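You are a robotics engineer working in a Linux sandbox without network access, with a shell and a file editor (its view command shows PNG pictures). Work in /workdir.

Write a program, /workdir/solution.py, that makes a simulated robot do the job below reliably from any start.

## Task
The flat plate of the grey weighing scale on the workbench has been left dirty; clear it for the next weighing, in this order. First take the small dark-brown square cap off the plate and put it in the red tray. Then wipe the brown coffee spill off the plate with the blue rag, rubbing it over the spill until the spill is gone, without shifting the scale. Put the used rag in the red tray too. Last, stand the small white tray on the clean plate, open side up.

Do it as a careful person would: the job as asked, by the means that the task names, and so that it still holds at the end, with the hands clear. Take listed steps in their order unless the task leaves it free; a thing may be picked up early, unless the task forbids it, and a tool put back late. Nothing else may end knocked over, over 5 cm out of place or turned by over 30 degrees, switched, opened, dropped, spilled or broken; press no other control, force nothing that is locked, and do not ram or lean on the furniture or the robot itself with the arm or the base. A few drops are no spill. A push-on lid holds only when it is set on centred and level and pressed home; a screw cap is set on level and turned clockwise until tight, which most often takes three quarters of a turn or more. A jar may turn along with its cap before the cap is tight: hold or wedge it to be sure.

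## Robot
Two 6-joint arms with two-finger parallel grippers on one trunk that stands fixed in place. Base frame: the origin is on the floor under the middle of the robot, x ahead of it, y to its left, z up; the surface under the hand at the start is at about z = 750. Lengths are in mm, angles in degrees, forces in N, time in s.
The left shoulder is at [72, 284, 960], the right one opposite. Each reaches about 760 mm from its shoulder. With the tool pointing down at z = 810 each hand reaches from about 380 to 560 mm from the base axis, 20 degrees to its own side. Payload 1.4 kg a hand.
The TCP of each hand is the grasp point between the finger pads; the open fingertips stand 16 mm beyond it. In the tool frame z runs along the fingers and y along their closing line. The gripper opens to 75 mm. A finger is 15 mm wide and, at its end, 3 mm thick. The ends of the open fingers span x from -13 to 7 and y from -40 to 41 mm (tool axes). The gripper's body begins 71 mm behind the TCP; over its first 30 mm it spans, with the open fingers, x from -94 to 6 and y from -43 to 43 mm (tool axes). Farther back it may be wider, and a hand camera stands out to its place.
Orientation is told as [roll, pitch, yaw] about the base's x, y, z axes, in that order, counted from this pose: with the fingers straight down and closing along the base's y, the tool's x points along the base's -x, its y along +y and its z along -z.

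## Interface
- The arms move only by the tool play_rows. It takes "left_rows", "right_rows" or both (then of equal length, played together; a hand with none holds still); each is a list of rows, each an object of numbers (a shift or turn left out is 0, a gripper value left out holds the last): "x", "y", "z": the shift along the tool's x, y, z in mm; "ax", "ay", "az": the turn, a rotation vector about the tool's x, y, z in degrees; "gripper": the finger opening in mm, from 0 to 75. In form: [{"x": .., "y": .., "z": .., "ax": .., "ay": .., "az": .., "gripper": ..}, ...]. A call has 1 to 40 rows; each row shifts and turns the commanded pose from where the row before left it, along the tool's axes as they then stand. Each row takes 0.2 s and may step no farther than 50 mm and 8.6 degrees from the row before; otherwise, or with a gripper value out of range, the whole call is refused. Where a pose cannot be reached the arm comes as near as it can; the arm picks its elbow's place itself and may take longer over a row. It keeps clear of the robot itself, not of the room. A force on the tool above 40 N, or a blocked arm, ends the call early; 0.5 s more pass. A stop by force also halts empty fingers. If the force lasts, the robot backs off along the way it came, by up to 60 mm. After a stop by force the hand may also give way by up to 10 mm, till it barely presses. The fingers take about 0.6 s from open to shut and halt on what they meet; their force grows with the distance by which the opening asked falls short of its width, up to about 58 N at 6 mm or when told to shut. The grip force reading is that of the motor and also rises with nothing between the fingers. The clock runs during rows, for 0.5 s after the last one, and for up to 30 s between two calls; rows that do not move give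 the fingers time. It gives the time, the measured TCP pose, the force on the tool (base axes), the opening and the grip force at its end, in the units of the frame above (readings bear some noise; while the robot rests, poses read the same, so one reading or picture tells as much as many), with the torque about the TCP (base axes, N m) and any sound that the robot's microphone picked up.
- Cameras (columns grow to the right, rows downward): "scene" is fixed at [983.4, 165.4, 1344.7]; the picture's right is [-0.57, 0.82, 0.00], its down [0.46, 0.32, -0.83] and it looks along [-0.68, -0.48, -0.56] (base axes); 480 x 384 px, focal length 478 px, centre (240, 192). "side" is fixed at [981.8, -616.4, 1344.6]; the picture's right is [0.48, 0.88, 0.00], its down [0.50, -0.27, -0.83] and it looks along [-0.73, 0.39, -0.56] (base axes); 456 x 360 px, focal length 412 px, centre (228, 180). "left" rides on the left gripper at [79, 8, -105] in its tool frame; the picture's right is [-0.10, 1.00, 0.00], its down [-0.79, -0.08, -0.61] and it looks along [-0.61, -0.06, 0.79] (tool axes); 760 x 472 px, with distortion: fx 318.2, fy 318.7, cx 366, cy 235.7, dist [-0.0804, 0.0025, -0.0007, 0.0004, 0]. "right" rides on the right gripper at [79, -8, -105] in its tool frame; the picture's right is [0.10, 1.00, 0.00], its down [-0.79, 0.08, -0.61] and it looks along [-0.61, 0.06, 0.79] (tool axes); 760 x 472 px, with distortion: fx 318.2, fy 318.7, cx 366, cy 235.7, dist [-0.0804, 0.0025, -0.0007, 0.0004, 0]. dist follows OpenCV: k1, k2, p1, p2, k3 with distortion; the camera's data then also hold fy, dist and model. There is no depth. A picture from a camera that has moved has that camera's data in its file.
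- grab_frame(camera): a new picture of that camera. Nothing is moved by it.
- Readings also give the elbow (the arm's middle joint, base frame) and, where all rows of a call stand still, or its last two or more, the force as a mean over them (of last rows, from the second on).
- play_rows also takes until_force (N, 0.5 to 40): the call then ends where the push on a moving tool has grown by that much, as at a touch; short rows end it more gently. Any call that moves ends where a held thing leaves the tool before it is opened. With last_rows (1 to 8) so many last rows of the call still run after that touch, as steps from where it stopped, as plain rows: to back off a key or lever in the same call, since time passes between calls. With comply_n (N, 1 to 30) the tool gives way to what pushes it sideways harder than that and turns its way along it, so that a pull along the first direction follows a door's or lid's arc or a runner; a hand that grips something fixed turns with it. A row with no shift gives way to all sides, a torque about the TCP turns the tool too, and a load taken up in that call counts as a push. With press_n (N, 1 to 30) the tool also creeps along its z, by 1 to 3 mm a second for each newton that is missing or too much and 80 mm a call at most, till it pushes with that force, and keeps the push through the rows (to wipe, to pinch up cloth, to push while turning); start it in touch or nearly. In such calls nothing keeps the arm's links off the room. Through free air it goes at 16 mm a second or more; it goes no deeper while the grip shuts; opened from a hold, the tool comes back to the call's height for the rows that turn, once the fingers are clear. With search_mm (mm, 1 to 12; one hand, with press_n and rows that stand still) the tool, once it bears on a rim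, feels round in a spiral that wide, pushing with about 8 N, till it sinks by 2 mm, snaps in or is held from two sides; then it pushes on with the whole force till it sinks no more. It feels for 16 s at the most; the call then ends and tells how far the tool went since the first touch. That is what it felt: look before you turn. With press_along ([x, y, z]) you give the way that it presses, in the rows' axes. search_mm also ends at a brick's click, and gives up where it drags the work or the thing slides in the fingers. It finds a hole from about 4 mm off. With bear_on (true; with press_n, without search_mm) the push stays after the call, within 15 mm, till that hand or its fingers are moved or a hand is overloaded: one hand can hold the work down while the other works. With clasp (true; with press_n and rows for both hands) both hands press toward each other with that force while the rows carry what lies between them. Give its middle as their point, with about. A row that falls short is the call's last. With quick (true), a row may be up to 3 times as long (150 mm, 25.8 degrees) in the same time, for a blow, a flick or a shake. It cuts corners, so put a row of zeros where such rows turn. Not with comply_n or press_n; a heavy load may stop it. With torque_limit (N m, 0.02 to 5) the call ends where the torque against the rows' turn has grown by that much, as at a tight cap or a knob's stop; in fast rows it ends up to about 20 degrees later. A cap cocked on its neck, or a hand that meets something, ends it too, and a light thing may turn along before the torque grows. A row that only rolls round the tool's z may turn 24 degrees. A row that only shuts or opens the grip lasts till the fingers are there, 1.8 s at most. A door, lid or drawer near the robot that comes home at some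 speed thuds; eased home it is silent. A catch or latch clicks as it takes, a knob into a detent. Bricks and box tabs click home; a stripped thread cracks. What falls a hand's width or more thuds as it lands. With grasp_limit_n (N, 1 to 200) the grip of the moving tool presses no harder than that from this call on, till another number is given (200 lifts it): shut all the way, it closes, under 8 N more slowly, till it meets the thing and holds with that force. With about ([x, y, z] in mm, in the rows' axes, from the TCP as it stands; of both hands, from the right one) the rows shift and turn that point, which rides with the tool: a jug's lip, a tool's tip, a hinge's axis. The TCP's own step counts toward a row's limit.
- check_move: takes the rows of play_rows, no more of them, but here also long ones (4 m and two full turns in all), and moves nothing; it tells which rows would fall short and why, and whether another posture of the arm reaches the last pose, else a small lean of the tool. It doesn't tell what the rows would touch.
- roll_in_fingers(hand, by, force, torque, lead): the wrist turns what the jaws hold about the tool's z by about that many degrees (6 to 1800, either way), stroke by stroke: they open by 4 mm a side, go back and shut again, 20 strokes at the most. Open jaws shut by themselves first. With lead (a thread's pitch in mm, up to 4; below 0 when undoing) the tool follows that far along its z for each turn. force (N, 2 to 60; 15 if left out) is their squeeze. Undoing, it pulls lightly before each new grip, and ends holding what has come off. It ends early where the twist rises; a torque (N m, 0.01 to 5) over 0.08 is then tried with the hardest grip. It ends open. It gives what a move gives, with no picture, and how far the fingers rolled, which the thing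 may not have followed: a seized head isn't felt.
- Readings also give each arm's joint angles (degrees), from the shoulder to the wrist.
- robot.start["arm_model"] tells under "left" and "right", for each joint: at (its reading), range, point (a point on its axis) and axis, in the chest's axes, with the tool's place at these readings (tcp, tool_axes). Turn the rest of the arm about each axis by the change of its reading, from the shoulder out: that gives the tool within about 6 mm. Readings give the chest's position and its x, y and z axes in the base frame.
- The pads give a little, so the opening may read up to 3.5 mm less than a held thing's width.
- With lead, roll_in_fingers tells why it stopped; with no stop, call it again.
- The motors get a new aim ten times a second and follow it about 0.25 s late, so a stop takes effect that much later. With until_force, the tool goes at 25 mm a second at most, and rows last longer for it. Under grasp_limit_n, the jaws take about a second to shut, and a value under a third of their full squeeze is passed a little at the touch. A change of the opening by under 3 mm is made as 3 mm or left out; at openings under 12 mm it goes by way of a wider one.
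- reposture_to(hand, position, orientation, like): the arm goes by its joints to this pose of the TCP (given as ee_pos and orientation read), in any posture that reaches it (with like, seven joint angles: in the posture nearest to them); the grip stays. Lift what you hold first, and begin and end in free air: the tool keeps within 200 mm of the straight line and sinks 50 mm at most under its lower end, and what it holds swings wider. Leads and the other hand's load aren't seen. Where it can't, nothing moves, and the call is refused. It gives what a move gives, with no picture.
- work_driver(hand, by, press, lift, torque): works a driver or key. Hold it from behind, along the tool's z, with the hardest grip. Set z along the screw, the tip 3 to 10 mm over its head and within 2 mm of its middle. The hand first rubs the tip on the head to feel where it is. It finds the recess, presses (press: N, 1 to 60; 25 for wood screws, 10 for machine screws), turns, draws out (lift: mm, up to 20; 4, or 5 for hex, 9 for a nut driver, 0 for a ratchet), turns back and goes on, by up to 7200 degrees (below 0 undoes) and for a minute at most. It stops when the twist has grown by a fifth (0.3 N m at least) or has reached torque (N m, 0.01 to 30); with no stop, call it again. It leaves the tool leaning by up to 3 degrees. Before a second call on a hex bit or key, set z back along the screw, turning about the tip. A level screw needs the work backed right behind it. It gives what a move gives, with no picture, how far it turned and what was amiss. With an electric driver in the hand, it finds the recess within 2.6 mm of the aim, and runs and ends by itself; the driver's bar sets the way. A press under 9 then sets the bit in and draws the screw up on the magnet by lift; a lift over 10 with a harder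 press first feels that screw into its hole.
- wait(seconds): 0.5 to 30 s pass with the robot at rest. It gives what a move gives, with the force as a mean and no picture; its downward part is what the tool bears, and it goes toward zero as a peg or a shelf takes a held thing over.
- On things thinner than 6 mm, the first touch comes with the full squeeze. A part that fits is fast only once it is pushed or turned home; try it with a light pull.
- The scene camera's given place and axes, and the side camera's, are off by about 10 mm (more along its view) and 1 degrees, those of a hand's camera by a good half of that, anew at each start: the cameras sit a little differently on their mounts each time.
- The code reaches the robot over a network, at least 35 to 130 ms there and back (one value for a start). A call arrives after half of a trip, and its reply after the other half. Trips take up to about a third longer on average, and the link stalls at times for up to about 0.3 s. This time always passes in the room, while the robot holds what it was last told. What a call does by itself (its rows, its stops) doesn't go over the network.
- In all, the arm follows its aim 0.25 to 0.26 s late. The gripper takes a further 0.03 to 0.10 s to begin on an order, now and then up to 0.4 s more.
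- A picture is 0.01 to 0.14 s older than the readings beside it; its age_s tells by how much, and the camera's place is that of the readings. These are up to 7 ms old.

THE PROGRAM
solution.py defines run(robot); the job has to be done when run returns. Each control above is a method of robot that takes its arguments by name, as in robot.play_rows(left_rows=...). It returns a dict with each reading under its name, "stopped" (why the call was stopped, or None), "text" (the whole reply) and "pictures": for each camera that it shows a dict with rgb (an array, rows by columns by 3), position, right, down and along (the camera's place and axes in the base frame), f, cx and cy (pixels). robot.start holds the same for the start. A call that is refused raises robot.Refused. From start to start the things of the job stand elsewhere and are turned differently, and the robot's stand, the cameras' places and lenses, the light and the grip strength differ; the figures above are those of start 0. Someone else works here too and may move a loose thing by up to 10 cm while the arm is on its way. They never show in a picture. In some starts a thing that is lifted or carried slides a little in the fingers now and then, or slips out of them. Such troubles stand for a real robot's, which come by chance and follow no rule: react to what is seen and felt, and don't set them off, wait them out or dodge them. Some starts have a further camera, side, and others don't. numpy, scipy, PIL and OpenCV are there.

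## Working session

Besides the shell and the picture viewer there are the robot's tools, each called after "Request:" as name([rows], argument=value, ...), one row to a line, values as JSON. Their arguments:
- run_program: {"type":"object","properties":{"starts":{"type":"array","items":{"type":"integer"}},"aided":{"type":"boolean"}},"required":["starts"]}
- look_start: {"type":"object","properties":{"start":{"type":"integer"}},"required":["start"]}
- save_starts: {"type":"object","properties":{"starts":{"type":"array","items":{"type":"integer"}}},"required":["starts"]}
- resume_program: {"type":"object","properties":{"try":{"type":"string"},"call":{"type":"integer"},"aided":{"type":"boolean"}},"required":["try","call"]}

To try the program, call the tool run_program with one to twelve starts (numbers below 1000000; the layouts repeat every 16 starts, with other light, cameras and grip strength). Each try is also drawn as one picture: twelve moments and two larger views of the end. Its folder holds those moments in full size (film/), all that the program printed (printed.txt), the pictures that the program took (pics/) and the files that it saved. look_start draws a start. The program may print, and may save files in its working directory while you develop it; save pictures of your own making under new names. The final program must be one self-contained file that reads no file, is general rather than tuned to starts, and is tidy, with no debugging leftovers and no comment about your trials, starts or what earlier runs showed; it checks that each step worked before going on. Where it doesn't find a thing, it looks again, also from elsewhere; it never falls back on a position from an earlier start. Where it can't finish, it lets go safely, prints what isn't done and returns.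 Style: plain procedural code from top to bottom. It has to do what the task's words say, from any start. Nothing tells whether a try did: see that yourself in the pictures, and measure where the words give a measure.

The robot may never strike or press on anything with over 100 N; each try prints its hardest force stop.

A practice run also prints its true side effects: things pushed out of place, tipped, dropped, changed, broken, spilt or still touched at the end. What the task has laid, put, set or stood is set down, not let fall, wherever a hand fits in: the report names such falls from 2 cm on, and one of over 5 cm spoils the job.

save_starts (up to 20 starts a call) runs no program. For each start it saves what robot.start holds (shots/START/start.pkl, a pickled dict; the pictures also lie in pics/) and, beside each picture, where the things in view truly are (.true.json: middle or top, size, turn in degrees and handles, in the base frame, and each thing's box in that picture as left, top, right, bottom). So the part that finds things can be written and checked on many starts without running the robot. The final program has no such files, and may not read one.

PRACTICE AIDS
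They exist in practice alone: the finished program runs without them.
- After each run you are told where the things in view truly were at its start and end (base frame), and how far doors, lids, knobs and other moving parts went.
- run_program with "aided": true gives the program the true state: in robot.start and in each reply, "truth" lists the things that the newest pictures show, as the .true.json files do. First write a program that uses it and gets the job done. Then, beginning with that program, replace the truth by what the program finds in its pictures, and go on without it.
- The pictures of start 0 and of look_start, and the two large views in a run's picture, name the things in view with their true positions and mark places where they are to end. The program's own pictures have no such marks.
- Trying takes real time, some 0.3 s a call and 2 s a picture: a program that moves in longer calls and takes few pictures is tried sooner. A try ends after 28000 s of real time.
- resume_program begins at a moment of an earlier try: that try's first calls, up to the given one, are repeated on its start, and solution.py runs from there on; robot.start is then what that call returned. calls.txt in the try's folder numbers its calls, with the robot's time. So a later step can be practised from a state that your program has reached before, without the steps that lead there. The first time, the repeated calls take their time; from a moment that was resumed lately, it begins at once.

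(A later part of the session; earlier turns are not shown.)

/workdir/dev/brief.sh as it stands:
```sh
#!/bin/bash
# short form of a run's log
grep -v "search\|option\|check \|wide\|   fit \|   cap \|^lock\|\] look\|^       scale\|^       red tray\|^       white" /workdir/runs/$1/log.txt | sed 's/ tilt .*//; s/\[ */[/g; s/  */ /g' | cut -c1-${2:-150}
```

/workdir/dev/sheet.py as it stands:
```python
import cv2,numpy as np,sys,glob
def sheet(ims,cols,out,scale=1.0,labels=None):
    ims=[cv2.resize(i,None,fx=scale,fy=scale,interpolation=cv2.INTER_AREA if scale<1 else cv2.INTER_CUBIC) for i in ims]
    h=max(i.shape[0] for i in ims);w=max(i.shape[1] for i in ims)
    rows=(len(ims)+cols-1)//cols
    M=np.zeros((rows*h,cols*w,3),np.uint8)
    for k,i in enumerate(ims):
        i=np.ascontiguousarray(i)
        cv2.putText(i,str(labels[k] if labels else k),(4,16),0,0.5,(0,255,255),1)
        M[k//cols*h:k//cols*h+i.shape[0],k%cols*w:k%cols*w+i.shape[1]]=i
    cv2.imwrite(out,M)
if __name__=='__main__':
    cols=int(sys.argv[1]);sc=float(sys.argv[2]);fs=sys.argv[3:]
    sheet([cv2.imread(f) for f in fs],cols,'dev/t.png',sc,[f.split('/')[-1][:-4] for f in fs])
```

View /workdir/runs/012_start1/film.png

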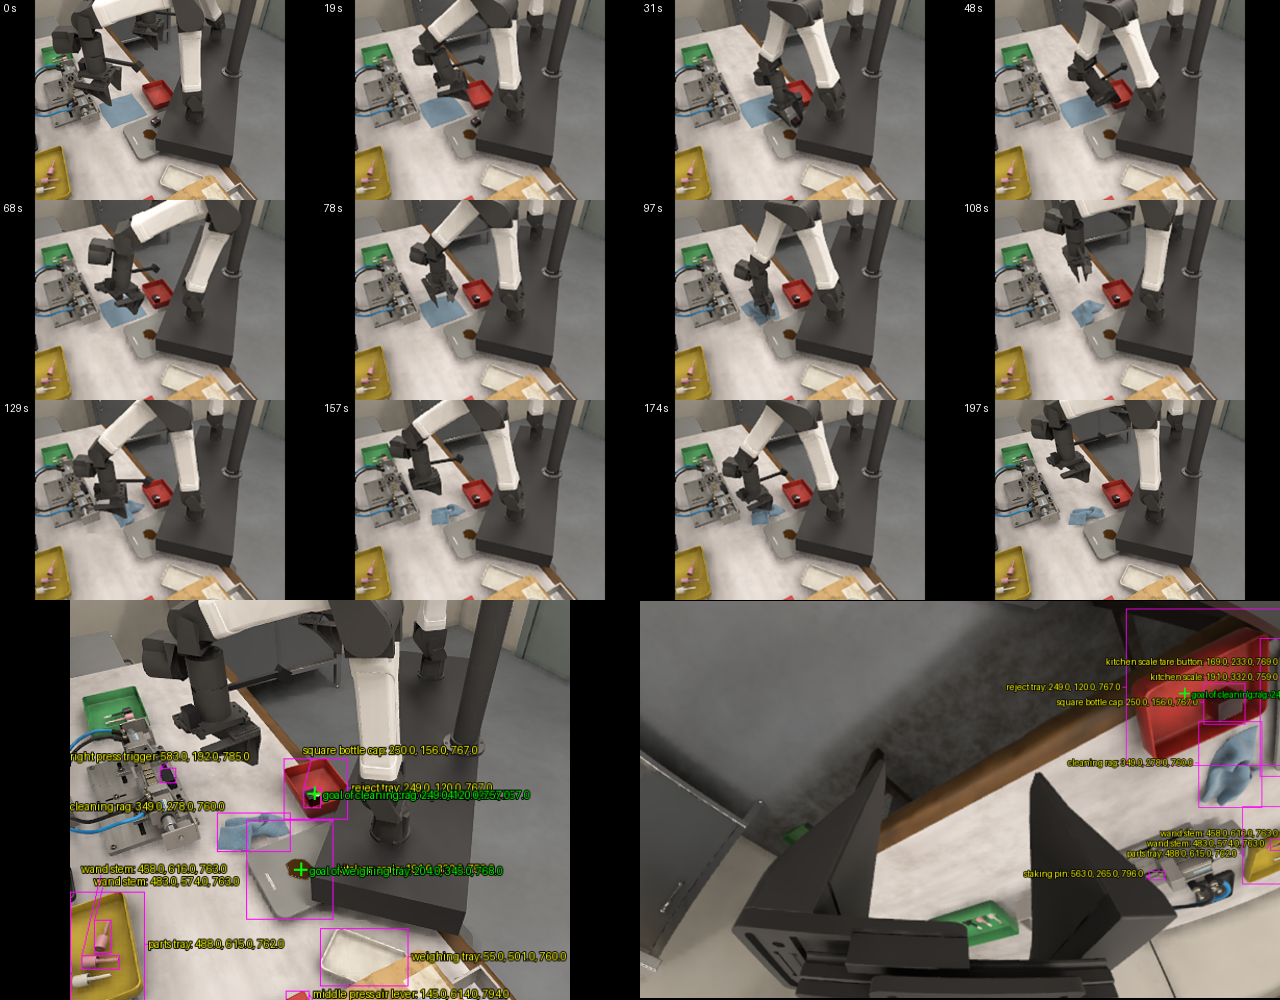

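```bash
cd /workdir && ls runs/012_start1/film; sed -n 272,344p runs/012_start1/log.txt | grep "option\|check" | cut -c1-190 | head -36; python3 - <<'E'
import cv2,glob,numpy as np
fs=sorted(glob.glob('/workdir/runs/012_start1/film/*'))
ims=[cv2.imread(f) for f in fs]
print([i.shape for i in ims][:3])
sel=[cv2.resize(ims[k][60:300,60:330],None,fx=2.4,fy=2.4,interpolation=cv2.INTER_CUBIC) for k in (2,3,4,11)]
sel=[np.clip((s/255.)**0.55*255,0,255).astype(np.uint8) for s in sel]
cv2.imwrite('/workdir/dev/t.png',np.vstack([np.hstack(sel[:2]),np.hstack(sel[2:])]))
E
```

```text
00_0s.png
01_19s.png
02_31s.png
03_48s.png
04_68s.png
05_78s.png
06_97s.png
07_108s.png
08_129s.png
09_157s.png
10_174s.png
11_197s.png
    option 11.87 10.88 [272.4 347.8 796.2] [ 217.7   12.6 -163.8  -55.6    0.    22.     0. ]
      check 0 0 4 19 left hand would fall short: row 6, 7, 16, 17, 18, 19 (row 6: the arm would meet the robot's body; short by 44.0 mm and 0.0 degrees; no clear posture r
    option 9.67 13.72 [269.4 347.  796.2] [ 214.6   12.6 -163.8   64.4    0.     0.     0. ]
      check 0 0 7 22 left hand would fall short: row 9, 10, 19, 20, 21, 22 (row 9: the arm would meet the robot's body; short by 62.0 mm and 0.0 degrees; no clear posture 
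    option 12.2 11.97 [269.1 353.  796.2] [ 215.7   14.2 -163.8   92.8   -0.    22.     0. ]
      check 0 0 8 23 left hand would fall short: row 9, 10, 11, 12, 13, 15, 16, 17, 18, 19, 20, 21, 22, 23 (row 9: the arm would meet the robot's body; short by 52.0 mm an
    option 10.87 15.06 [270.2 350.3 796.5] [ 216.1   13.4 -163.5   63.6    0.    12.     0. ]
      check 0 0 7 22 left hand would fall short: row 9, 10, 19, 20, 21, 22 (row 9: the arm would meet the robot's body; short by 58.0 mm and 0.0 degrees; no clear posture 
    option 10.53 15.83 [265.8 345.4 795.2] [ 210.7   12.4 -164.8   34.6   -0.   -12.    -0. ]
      check 0 0 6 21 left hand would fall short: row 5, 6, 7, 8, 9, 10, 11, 12, 13, 14, 15, 16, 17, 18, 19, 20, 21 (row 5: the arm would meet the robot's body; short by 30
      check 60 0 7 22 left hand would fall short: row 7, 8, 9, 10, 11, 12, 13, 14, 15, 16, 17, 18, 19, 20, 21, 22 (row 7: the arm would meet the robot's body; short by 29.0
    option 10.53 16.31 [270.4 349.9 796.5] [ 216.2   13.3 -163.5  -26.3    0.    12.    -0. ]
      check 0 0 5 20 left hand would fall short: row 7, 8, 17, 18, 19, 20 (row 7: the arm would meet the robot's body; short by 45.0 mm and 0.0 degrees; no clear posture r
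    option 10.87 17.35 [270.4 349.7 796.5] [ 216.1   13.3 -163.5  -56.2    0.    12.     0. ]
      check 0 0 5 20 left hand would fall short: row 7, 8, 17, 18, 19, 20 (row 7: the arm would meet the robot's body; short by 51.0 mm and 0.0 degrees; no clear posture r
    option 11.2 18.36 [269.9 350.3 796.5] [ 215.9   13.5 -163.5   93.6   -0.    12.     0. ]
      check 0 0 9 24 left hand would fall short: row 10, 11, 12, 13, 14, 16, 17, 18, 19, 20, 21, 22, 23, 24 (row 10: the arm would meet the robot's body; short by 35.0 mm 
    option 9.33 20.24 [267.1 350.6 796.2] [ 213.2   13.7 -163.8  -26.7    0.     0.    -0. ]
      check 0 0 6 21 left hand would fall short: row 8, 9, 10, 18, 19, 20, 21 (row 8: the arm would meet the robot's body; short by 52.0 mm and 0.0 degrees; no clear postu
    option 10.0 21.0 [269.2 352.8 796.2] [ 215.7   14.1 -163.8  -87.1    0.     0.     0. ]
      check 0 0 6 21 left hand would fall short: row 8, 9, 14, 18, 19, 20, 21 (row 8: the arm would meet the robot's body; short by 63.0 mm and 0.0 degrees; no clear postu
    option 11.87 19.58 [270.8 353.1 796.2] [ 217.3   14.1 -163.8   62.9    0.    22.     0. ]
      check 0 0 6 21 left hand would fall short: row 8, 9, 18, 19, 20, 21 (row 8: the arm would meet the robot's body; short by 56.0 mm and 0.0 degrees; no clear posture r
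    option 11.53 20.22 [273.2 349.2 796.2] [ 218.8   13.  -163.8  -26.     0.    22.    -0. ]
      check 0 0 4 19 left hand would fall short: row 6, 7, 16, 17, 18, 19 (row 6: the arm would meet the robot's body; short by 44.0 mm and 0.0 degrees; no clear posture r
    option 9.0 22.85 [267.2 349.1 796.2] [ 212.9   13.3 -163.8    3.7    0.     0.    -0. ]
      check 0 0 5 20 left hand would fall short: row 5, 6, 7, 8, 9, 10, 11, 12, 13, 14, 15, 16, 17, 18, 19, 20 (row 5: the arm would meet the robot's body; short by 15.0 m
    option 11.2 20.66 [268.2 355.9 795.2] [ 215.6   15.  -164.8  -88.     0.   -12.    -0. ]
      check 0 0 6 21 left hand would fall short: row 8, 9, 10, 14, 18, 19, 20, 21 (row 8: the arm would meet the robot's body; short by 67.0 mm and 0.0 degrees; no clear p
    option 9.33 22.56 [268.  347.7 796.2] [ 213.4   12.9 -163.8   34.1    0.     0.    -0. ]
      check 0 0 5 20 left hand would fall short: row 6, 7, 8, 9, 12, 13, 14, 15, 16, 17, 18, 19, 20 (row 6: the arm would meet the robot's body; short by 78.0 mm and 0.0 d
    option 10.87 23.91 [268.7 343.8 795.2] [ 213.2   11.8 -164.8   65.2   -0.   -12.     0. ]
      check 0 0 8 23 left hand would fall short: row 10, 11, 12, 16, 20, 21, 22, 23 (row 10: the arm would meet the robot's body; short by 68.0 mm and 0.0 degrees; no clea
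    option 11.87 10.88 [272.4 347.8 796.2] [ 217.7   12.6 -163.8  -55.6    0.    22.     0. ]
      check 0 0 4 19 left hand would fall short: row 6, 7, 16, 17, 18, 19 (row 6: the arm would meet the robot's body; short by 44.0 mm and 0.0 degrees; no clear posture r
    option 9.67 13.72 [269.4 347.  796.2] [ 214.6   12.6 -163.8   64.4    0.     0.     0. ]
[(400, 640, 3), (400, 640, 3), (400, 640, 3)]
```

View /workdir/dev/t.png

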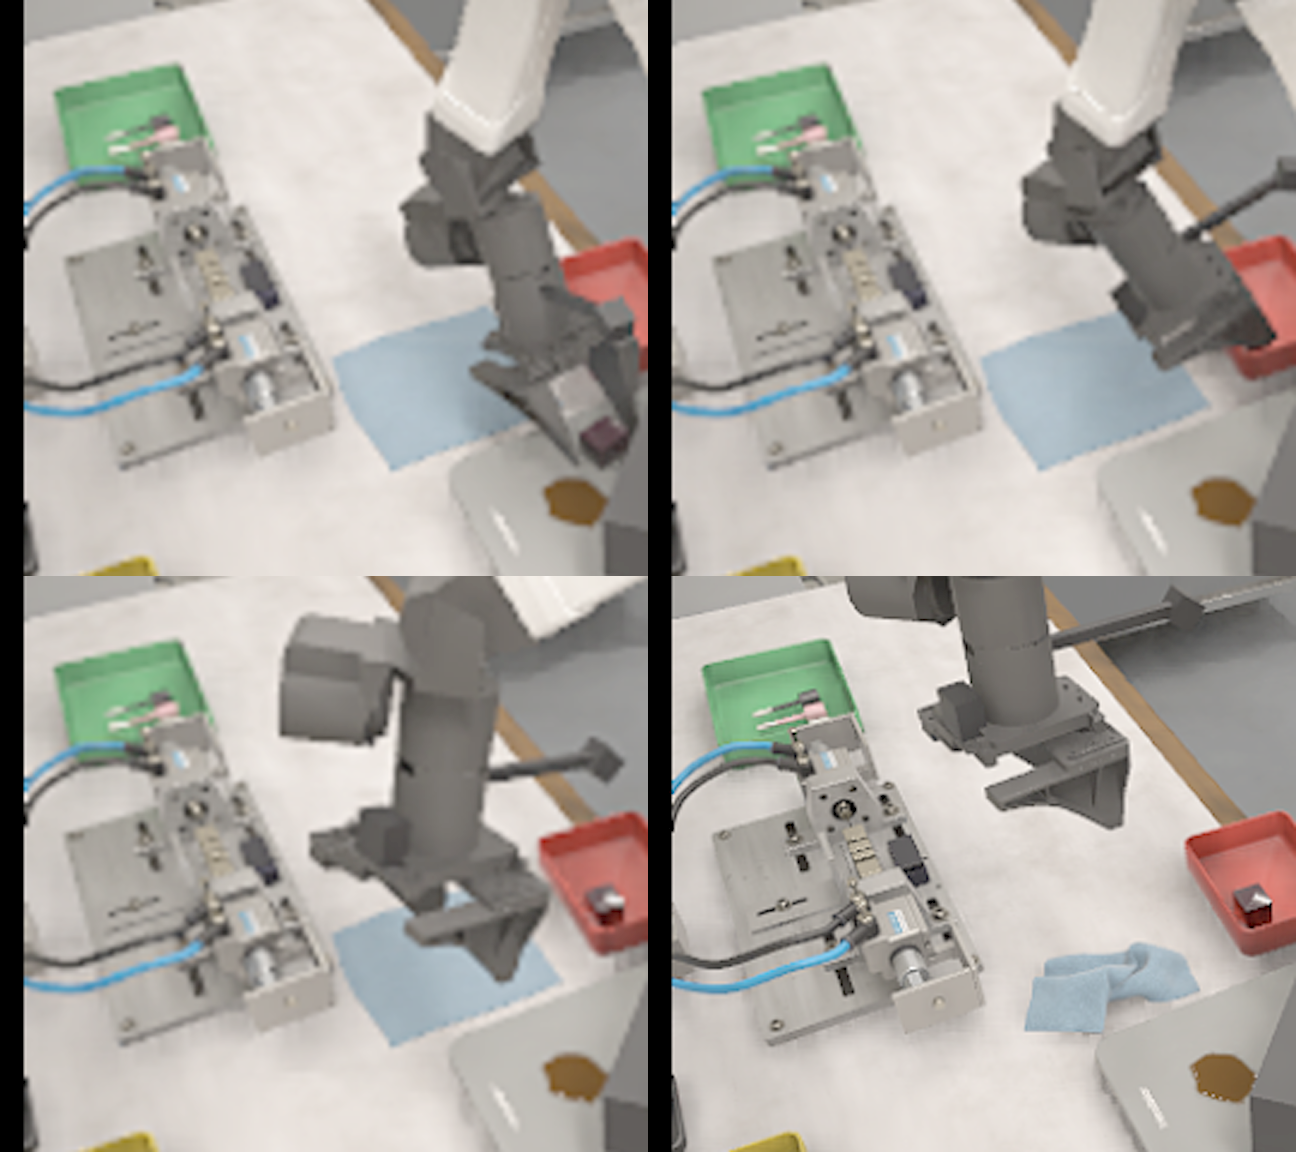

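```bash
cd /workdir && python3 dev/sheet.py 8 1.2 runs/010_start0/s[0-9]*.png runs/010_start15/s[0-9]*.png runs/011_start2/s[0-9]*.png runs/012_start1/s[0-9]*.png; dev/brief.sh 011_start2 | grep -A14 -m1 "approach scale"
```

```text
 approach scale 0.9409189142735461
 [87] 105.2 move [400.8 -358.9 799.5] [0. 0. -0.4 -0. ] off [-4.2 0.4 -3.6] F [0.1, -0.2, 2.7] gap 1.8 56.9 
 [88] 106.0 move [395.8 -357.8 794.9] [-0. 0.1 0.1 0. ] off [0.8 -0.7 1. ] F [3.0, -0.5, 1.2] gap 1.8 56.3 
 [89] 107.8 move [396.2 -357.8 789.2] [-0.1 0.1 0. 0. ] off F [-0.6, -0.7, 6.8] gap 1.8 56.0 press 
 [90] 116.4 move [416.1 -379.5 787.9] [2.5 1.5 1.9 0. ] off [-56.7 53.4 1.3] F [5.1, 1.6, 5.9] gap 1.8 55.6 press 
 [91] 125.0 move [395.8 -338.5 788.2] [-3.2 -1.9 -2.4 0. ] off [-36.4 12.3 0.9] F [3.5, -3.6, 9.4] gap 1.8 56.2 press 
 [92] 128.1 move [370.3 -337.1 788. ] [-2.9 -2. -2.2 0. ] off [-10.9 11. 1.1] F [3.9, -5.0, 8.7] gap 1.8 55.9 press 
 [93] 129.3 move [356.9 -325.9 801.1] [-4.7 -0.4 0.9 -0. ] off [13.4 -11.3 17. ] F [2.8, -0.6, -1.3] gap 1.8 55.6 
 [94] 130.4 move [367.1 -331.8 817.1] [-4.2 -1. -1.4 0. ] off [3.2 -5.3 1. ] F [3.3, -0.1, -3.0] gap 1.8 56.2 
 [95] 132.2 move [398.8 -361.8 901.2] [0.8 -0.5 -1.2 0. ] off [-2.2 3.3 -6.2] F [-7.7, 1.8, -1.4] gap 1.8 56.0 
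 [98] 134.2 move [425.4 -364.7 899.7] [0.4 -0.1 -0.3 0. ] off [0.5 0.7 0.3] F [-7.1, 1.6, -1.6] gap 1.8 56.3 
 brown max 0.036
 plate: stain 345 unseen 4 of 2484
 [102] 137.3 move [398. -358.7 890.6] [-0. -0.2 1. -0. ] off [-1.3 0.1 4.4] F [6.0, -1.5, 0.3] gap 1.8 56.7 
 approach scale 0.06814212692076803
```

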